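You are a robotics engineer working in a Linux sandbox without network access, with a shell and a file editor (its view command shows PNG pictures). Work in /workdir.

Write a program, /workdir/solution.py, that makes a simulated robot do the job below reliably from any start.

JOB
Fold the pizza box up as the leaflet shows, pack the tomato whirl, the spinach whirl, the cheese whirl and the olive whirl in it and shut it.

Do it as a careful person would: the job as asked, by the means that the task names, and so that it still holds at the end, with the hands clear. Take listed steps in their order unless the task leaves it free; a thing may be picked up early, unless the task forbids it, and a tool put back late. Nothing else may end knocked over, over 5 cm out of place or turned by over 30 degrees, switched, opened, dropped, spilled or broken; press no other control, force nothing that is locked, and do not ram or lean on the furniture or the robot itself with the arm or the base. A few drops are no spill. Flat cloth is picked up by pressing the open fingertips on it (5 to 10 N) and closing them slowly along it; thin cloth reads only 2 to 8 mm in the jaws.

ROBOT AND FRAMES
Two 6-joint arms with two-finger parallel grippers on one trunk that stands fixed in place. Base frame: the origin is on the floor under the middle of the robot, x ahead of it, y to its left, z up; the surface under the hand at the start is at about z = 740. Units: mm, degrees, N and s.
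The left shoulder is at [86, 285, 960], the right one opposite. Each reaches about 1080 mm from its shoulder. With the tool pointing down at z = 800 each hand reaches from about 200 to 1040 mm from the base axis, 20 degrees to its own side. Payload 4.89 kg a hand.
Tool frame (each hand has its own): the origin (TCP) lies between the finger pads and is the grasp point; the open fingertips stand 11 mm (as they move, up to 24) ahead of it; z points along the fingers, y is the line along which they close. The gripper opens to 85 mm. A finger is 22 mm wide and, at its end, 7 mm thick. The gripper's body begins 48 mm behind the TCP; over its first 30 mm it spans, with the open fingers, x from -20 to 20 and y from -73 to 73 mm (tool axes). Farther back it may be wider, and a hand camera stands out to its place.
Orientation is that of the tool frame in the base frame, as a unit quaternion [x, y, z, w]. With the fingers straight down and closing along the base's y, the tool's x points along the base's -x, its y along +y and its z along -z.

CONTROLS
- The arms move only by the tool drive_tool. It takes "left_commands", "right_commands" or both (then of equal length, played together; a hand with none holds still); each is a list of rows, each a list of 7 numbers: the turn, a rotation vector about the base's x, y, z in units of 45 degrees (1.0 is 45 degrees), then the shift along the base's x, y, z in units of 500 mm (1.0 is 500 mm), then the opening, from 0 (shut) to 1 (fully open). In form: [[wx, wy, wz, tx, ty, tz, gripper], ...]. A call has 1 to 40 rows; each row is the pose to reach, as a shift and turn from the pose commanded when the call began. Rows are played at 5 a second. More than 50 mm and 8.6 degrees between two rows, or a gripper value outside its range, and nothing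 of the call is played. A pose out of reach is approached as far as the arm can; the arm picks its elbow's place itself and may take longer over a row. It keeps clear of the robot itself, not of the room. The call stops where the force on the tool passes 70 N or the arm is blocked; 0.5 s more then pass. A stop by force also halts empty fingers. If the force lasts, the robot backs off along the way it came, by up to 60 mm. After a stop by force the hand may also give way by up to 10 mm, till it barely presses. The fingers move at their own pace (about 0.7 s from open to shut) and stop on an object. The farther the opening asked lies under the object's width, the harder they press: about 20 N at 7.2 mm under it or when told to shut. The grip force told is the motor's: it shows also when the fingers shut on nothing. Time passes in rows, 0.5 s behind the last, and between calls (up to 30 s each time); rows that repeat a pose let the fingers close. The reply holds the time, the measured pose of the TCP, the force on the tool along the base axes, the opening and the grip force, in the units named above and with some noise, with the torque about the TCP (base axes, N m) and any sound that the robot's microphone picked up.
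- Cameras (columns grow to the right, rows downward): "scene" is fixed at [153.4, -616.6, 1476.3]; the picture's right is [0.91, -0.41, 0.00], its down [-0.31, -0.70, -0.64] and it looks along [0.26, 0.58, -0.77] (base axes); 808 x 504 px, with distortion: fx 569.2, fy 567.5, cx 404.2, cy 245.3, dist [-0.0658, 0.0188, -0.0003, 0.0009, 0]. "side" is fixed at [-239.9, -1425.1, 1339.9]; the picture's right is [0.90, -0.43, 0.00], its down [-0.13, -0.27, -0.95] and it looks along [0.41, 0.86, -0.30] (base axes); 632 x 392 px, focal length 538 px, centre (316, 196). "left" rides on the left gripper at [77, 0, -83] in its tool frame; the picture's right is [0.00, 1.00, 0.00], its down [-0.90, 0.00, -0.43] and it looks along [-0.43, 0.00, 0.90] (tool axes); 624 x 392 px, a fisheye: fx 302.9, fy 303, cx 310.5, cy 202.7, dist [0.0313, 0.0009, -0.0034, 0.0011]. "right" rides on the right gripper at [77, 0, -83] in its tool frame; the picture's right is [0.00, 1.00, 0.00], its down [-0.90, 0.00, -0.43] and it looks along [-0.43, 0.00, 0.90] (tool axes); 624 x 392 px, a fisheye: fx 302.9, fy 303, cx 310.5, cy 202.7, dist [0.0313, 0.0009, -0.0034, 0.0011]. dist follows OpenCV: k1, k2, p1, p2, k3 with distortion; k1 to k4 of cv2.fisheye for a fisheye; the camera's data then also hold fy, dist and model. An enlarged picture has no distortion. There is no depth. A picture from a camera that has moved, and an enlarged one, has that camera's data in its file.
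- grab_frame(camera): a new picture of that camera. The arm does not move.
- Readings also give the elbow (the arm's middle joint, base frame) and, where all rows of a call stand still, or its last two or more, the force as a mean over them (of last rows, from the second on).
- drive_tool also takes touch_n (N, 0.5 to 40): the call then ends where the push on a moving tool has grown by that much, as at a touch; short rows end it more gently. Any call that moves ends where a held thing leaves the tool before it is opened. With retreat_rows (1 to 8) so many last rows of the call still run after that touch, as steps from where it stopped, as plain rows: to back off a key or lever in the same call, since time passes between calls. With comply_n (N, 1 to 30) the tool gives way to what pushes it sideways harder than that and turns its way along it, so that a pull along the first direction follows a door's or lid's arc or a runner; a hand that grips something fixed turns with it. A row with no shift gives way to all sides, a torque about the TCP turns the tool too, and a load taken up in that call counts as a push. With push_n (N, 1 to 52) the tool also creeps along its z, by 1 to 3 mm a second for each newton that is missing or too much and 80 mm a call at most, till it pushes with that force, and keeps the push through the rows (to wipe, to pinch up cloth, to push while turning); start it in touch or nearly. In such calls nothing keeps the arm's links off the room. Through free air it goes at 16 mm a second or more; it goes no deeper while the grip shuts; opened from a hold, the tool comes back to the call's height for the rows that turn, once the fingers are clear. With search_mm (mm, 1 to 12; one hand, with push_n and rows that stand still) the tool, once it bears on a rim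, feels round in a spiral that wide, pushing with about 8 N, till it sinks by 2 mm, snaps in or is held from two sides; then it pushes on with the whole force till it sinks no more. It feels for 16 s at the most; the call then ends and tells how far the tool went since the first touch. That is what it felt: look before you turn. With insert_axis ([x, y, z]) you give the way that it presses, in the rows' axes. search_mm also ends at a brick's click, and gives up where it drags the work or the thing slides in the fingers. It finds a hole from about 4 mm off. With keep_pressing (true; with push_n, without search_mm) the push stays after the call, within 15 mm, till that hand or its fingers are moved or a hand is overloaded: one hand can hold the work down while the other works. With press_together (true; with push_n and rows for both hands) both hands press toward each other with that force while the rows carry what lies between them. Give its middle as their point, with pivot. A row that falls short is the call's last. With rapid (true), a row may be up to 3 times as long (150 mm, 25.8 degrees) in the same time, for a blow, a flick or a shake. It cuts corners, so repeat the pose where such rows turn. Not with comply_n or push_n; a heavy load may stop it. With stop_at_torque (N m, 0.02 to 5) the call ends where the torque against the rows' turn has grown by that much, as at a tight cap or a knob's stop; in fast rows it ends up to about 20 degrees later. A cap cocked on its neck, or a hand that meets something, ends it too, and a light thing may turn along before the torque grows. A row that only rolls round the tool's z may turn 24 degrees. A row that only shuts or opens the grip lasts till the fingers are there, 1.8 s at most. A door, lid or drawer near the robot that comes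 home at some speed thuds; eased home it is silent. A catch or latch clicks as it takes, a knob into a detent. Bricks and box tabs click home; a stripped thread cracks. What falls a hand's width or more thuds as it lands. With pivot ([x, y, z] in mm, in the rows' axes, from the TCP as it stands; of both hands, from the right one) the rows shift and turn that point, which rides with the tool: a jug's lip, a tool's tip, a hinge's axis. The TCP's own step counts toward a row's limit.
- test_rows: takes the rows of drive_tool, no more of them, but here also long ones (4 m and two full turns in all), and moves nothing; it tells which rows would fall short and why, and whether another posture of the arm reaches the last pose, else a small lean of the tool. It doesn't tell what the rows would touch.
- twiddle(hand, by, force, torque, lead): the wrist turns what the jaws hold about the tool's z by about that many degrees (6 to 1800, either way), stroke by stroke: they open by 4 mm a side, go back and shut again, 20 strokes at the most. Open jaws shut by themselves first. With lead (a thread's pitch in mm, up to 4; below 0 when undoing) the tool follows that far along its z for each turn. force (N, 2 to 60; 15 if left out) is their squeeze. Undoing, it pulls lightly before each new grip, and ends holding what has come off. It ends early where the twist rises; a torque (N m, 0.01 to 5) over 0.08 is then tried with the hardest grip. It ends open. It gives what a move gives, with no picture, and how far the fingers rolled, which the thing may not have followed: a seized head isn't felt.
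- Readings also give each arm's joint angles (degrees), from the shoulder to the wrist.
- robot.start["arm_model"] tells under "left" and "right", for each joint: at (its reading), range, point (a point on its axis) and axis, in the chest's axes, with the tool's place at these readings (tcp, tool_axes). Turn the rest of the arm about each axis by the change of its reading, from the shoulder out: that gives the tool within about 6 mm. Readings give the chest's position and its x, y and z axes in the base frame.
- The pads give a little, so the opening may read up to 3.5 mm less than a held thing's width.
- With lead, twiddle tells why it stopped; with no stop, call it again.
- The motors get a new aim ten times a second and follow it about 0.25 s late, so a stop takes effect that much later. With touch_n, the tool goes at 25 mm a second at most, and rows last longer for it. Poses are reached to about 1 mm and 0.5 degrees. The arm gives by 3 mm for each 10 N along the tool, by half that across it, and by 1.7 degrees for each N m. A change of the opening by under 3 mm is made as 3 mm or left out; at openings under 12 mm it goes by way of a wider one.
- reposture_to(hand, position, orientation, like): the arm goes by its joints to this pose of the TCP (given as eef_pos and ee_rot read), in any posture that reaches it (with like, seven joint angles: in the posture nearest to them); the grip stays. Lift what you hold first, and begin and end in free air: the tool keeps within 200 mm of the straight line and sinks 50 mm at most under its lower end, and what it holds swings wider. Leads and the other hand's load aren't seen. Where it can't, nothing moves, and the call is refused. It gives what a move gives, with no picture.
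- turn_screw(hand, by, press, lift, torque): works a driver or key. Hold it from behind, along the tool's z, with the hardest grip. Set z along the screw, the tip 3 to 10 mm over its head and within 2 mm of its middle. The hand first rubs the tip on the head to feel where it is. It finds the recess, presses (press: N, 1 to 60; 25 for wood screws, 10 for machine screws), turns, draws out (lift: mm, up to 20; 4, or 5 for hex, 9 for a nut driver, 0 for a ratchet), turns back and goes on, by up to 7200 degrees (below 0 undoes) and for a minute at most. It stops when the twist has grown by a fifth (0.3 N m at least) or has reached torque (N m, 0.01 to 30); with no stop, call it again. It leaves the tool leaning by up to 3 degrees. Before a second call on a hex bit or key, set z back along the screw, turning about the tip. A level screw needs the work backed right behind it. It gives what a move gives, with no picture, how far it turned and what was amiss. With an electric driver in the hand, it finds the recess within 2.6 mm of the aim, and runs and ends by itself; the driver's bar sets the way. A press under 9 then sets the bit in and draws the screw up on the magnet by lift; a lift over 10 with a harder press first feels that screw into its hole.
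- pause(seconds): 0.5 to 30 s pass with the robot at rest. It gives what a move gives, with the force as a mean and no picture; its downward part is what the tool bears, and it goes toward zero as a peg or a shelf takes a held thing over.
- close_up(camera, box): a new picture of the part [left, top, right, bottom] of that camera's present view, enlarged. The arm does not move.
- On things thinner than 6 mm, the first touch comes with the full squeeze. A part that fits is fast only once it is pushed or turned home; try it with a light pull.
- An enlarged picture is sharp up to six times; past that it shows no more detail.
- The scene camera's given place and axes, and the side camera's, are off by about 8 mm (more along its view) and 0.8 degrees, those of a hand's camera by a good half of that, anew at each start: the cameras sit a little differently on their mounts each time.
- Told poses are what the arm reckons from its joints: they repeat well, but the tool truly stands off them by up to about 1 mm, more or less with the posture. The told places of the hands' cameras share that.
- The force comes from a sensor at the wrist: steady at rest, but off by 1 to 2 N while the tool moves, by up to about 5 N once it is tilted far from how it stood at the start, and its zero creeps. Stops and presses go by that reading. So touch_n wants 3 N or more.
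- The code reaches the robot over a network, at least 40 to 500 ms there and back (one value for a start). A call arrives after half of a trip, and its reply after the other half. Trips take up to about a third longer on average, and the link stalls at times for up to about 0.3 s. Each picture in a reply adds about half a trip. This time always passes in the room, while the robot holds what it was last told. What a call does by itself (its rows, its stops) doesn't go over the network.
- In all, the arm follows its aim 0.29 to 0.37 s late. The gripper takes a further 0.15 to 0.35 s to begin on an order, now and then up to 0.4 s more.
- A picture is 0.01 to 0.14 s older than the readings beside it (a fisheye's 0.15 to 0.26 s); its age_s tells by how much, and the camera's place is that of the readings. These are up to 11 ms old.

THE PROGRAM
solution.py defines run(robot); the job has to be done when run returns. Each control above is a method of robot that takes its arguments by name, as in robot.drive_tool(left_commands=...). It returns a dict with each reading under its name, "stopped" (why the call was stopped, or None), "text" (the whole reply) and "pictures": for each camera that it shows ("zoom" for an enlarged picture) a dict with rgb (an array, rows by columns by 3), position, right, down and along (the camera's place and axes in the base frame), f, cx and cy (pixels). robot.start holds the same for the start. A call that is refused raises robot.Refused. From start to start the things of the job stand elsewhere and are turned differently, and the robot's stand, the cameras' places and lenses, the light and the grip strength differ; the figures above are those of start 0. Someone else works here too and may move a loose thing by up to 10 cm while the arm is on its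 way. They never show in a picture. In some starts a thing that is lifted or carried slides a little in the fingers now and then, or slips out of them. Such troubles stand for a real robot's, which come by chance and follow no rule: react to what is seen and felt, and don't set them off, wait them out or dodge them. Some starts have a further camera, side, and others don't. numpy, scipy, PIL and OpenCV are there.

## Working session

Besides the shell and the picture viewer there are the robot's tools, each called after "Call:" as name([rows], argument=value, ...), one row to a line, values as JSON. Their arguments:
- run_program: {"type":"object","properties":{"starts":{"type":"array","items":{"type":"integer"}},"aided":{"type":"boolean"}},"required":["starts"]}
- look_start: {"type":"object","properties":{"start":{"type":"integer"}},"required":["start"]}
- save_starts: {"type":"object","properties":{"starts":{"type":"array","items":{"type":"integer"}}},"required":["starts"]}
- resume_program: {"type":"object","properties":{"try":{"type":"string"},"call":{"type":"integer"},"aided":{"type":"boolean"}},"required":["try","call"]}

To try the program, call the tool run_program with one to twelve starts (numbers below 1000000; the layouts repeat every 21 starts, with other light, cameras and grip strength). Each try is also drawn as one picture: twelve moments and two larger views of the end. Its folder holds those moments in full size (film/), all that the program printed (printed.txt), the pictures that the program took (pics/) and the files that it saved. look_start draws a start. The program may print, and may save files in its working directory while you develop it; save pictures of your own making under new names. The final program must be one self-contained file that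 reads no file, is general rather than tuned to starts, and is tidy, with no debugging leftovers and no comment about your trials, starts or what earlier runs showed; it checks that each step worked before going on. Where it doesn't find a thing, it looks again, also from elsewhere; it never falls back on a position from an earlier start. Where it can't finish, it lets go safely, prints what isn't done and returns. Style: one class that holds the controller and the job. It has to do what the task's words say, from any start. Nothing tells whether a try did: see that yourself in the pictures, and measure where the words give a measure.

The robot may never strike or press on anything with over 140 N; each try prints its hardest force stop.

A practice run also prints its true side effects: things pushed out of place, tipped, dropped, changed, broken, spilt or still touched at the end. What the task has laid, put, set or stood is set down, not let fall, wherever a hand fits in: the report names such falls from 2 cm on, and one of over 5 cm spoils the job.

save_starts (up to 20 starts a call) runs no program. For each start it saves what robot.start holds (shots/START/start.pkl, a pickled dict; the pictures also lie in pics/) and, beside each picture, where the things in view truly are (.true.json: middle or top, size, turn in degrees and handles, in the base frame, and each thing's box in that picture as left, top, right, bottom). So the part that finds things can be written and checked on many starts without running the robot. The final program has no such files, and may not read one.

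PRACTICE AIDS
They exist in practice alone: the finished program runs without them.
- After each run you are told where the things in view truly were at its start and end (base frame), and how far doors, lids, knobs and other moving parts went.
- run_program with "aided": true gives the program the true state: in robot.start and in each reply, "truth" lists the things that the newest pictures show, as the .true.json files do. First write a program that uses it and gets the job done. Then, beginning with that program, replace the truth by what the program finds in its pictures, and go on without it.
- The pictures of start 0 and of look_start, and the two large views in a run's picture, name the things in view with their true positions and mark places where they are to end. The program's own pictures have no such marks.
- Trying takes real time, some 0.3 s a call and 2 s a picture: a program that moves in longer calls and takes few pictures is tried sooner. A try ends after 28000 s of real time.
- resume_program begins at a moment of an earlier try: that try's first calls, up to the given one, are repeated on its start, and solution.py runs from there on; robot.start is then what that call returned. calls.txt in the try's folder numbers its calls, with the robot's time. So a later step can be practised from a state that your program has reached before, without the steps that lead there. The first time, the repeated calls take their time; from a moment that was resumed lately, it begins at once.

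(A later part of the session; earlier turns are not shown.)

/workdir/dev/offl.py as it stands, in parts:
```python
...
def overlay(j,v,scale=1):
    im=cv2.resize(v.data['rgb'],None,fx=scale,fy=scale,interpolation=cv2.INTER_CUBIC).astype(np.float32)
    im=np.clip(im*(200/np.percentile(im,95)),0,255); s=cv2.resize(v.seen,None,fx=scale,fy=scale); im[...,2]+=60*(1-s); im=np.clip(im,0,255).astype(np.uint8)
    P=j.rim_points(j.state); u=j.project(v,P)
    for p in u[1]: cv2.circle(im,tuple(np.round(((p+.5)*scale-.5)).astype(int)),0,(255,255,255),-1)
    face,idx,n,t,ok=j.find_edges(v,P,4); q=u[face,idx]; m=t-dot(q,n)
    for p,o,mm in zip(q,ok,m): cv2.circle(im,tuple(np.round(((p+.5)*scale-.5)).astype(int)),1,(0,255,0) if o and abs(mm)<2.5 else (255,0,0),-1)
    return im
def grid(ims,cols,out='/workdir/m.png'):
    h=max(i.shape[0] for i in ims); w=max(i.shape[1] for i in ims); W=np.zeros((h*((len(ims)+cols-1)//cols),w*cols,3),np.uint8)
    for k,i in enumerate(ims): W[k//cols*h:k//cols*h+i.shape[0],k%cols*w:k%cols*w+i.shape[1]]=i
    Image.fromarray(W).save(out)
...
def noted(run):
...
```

View /workdir/m.png

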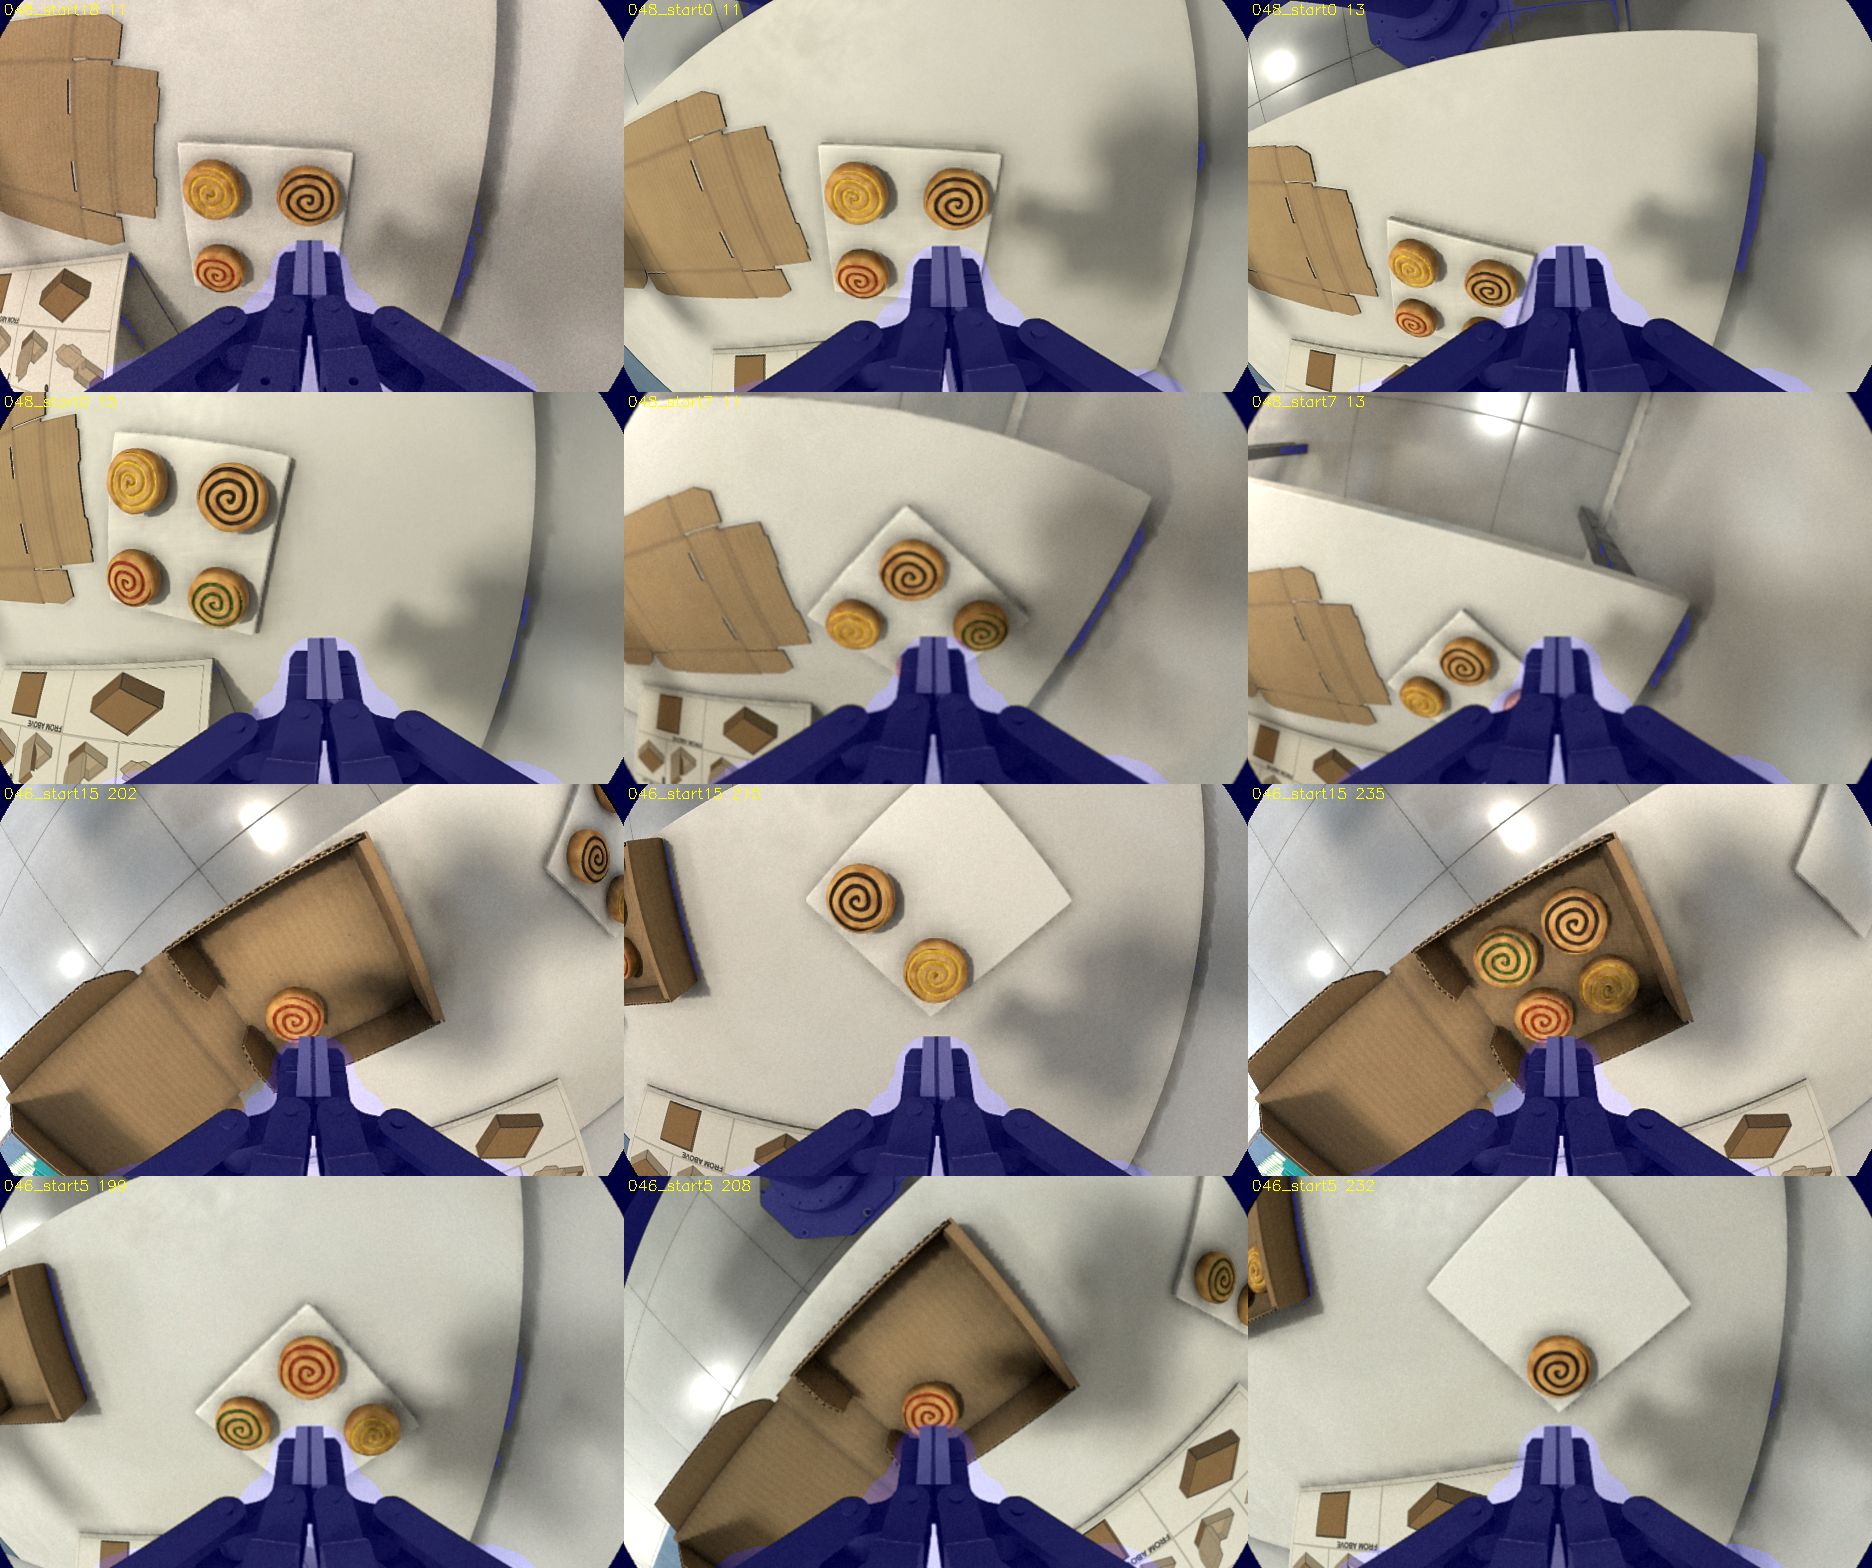

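```bash
cd /workdir; cat > dev/t18.py <<'E'
exec(open('/workdir/dev/offl.py').read())
ims=[]
run=sys.argv[1]; calls=[int(a) for a in sys.argv[2:]]
for call,j,views,T in noted(run):
    if call in calls:
        for v in views(): ims.append(overlay(j,v))
grid(ims,2)
E
python3 dev/t18.py 048_start7 82 95 103 109
```

```text
(no output)
```

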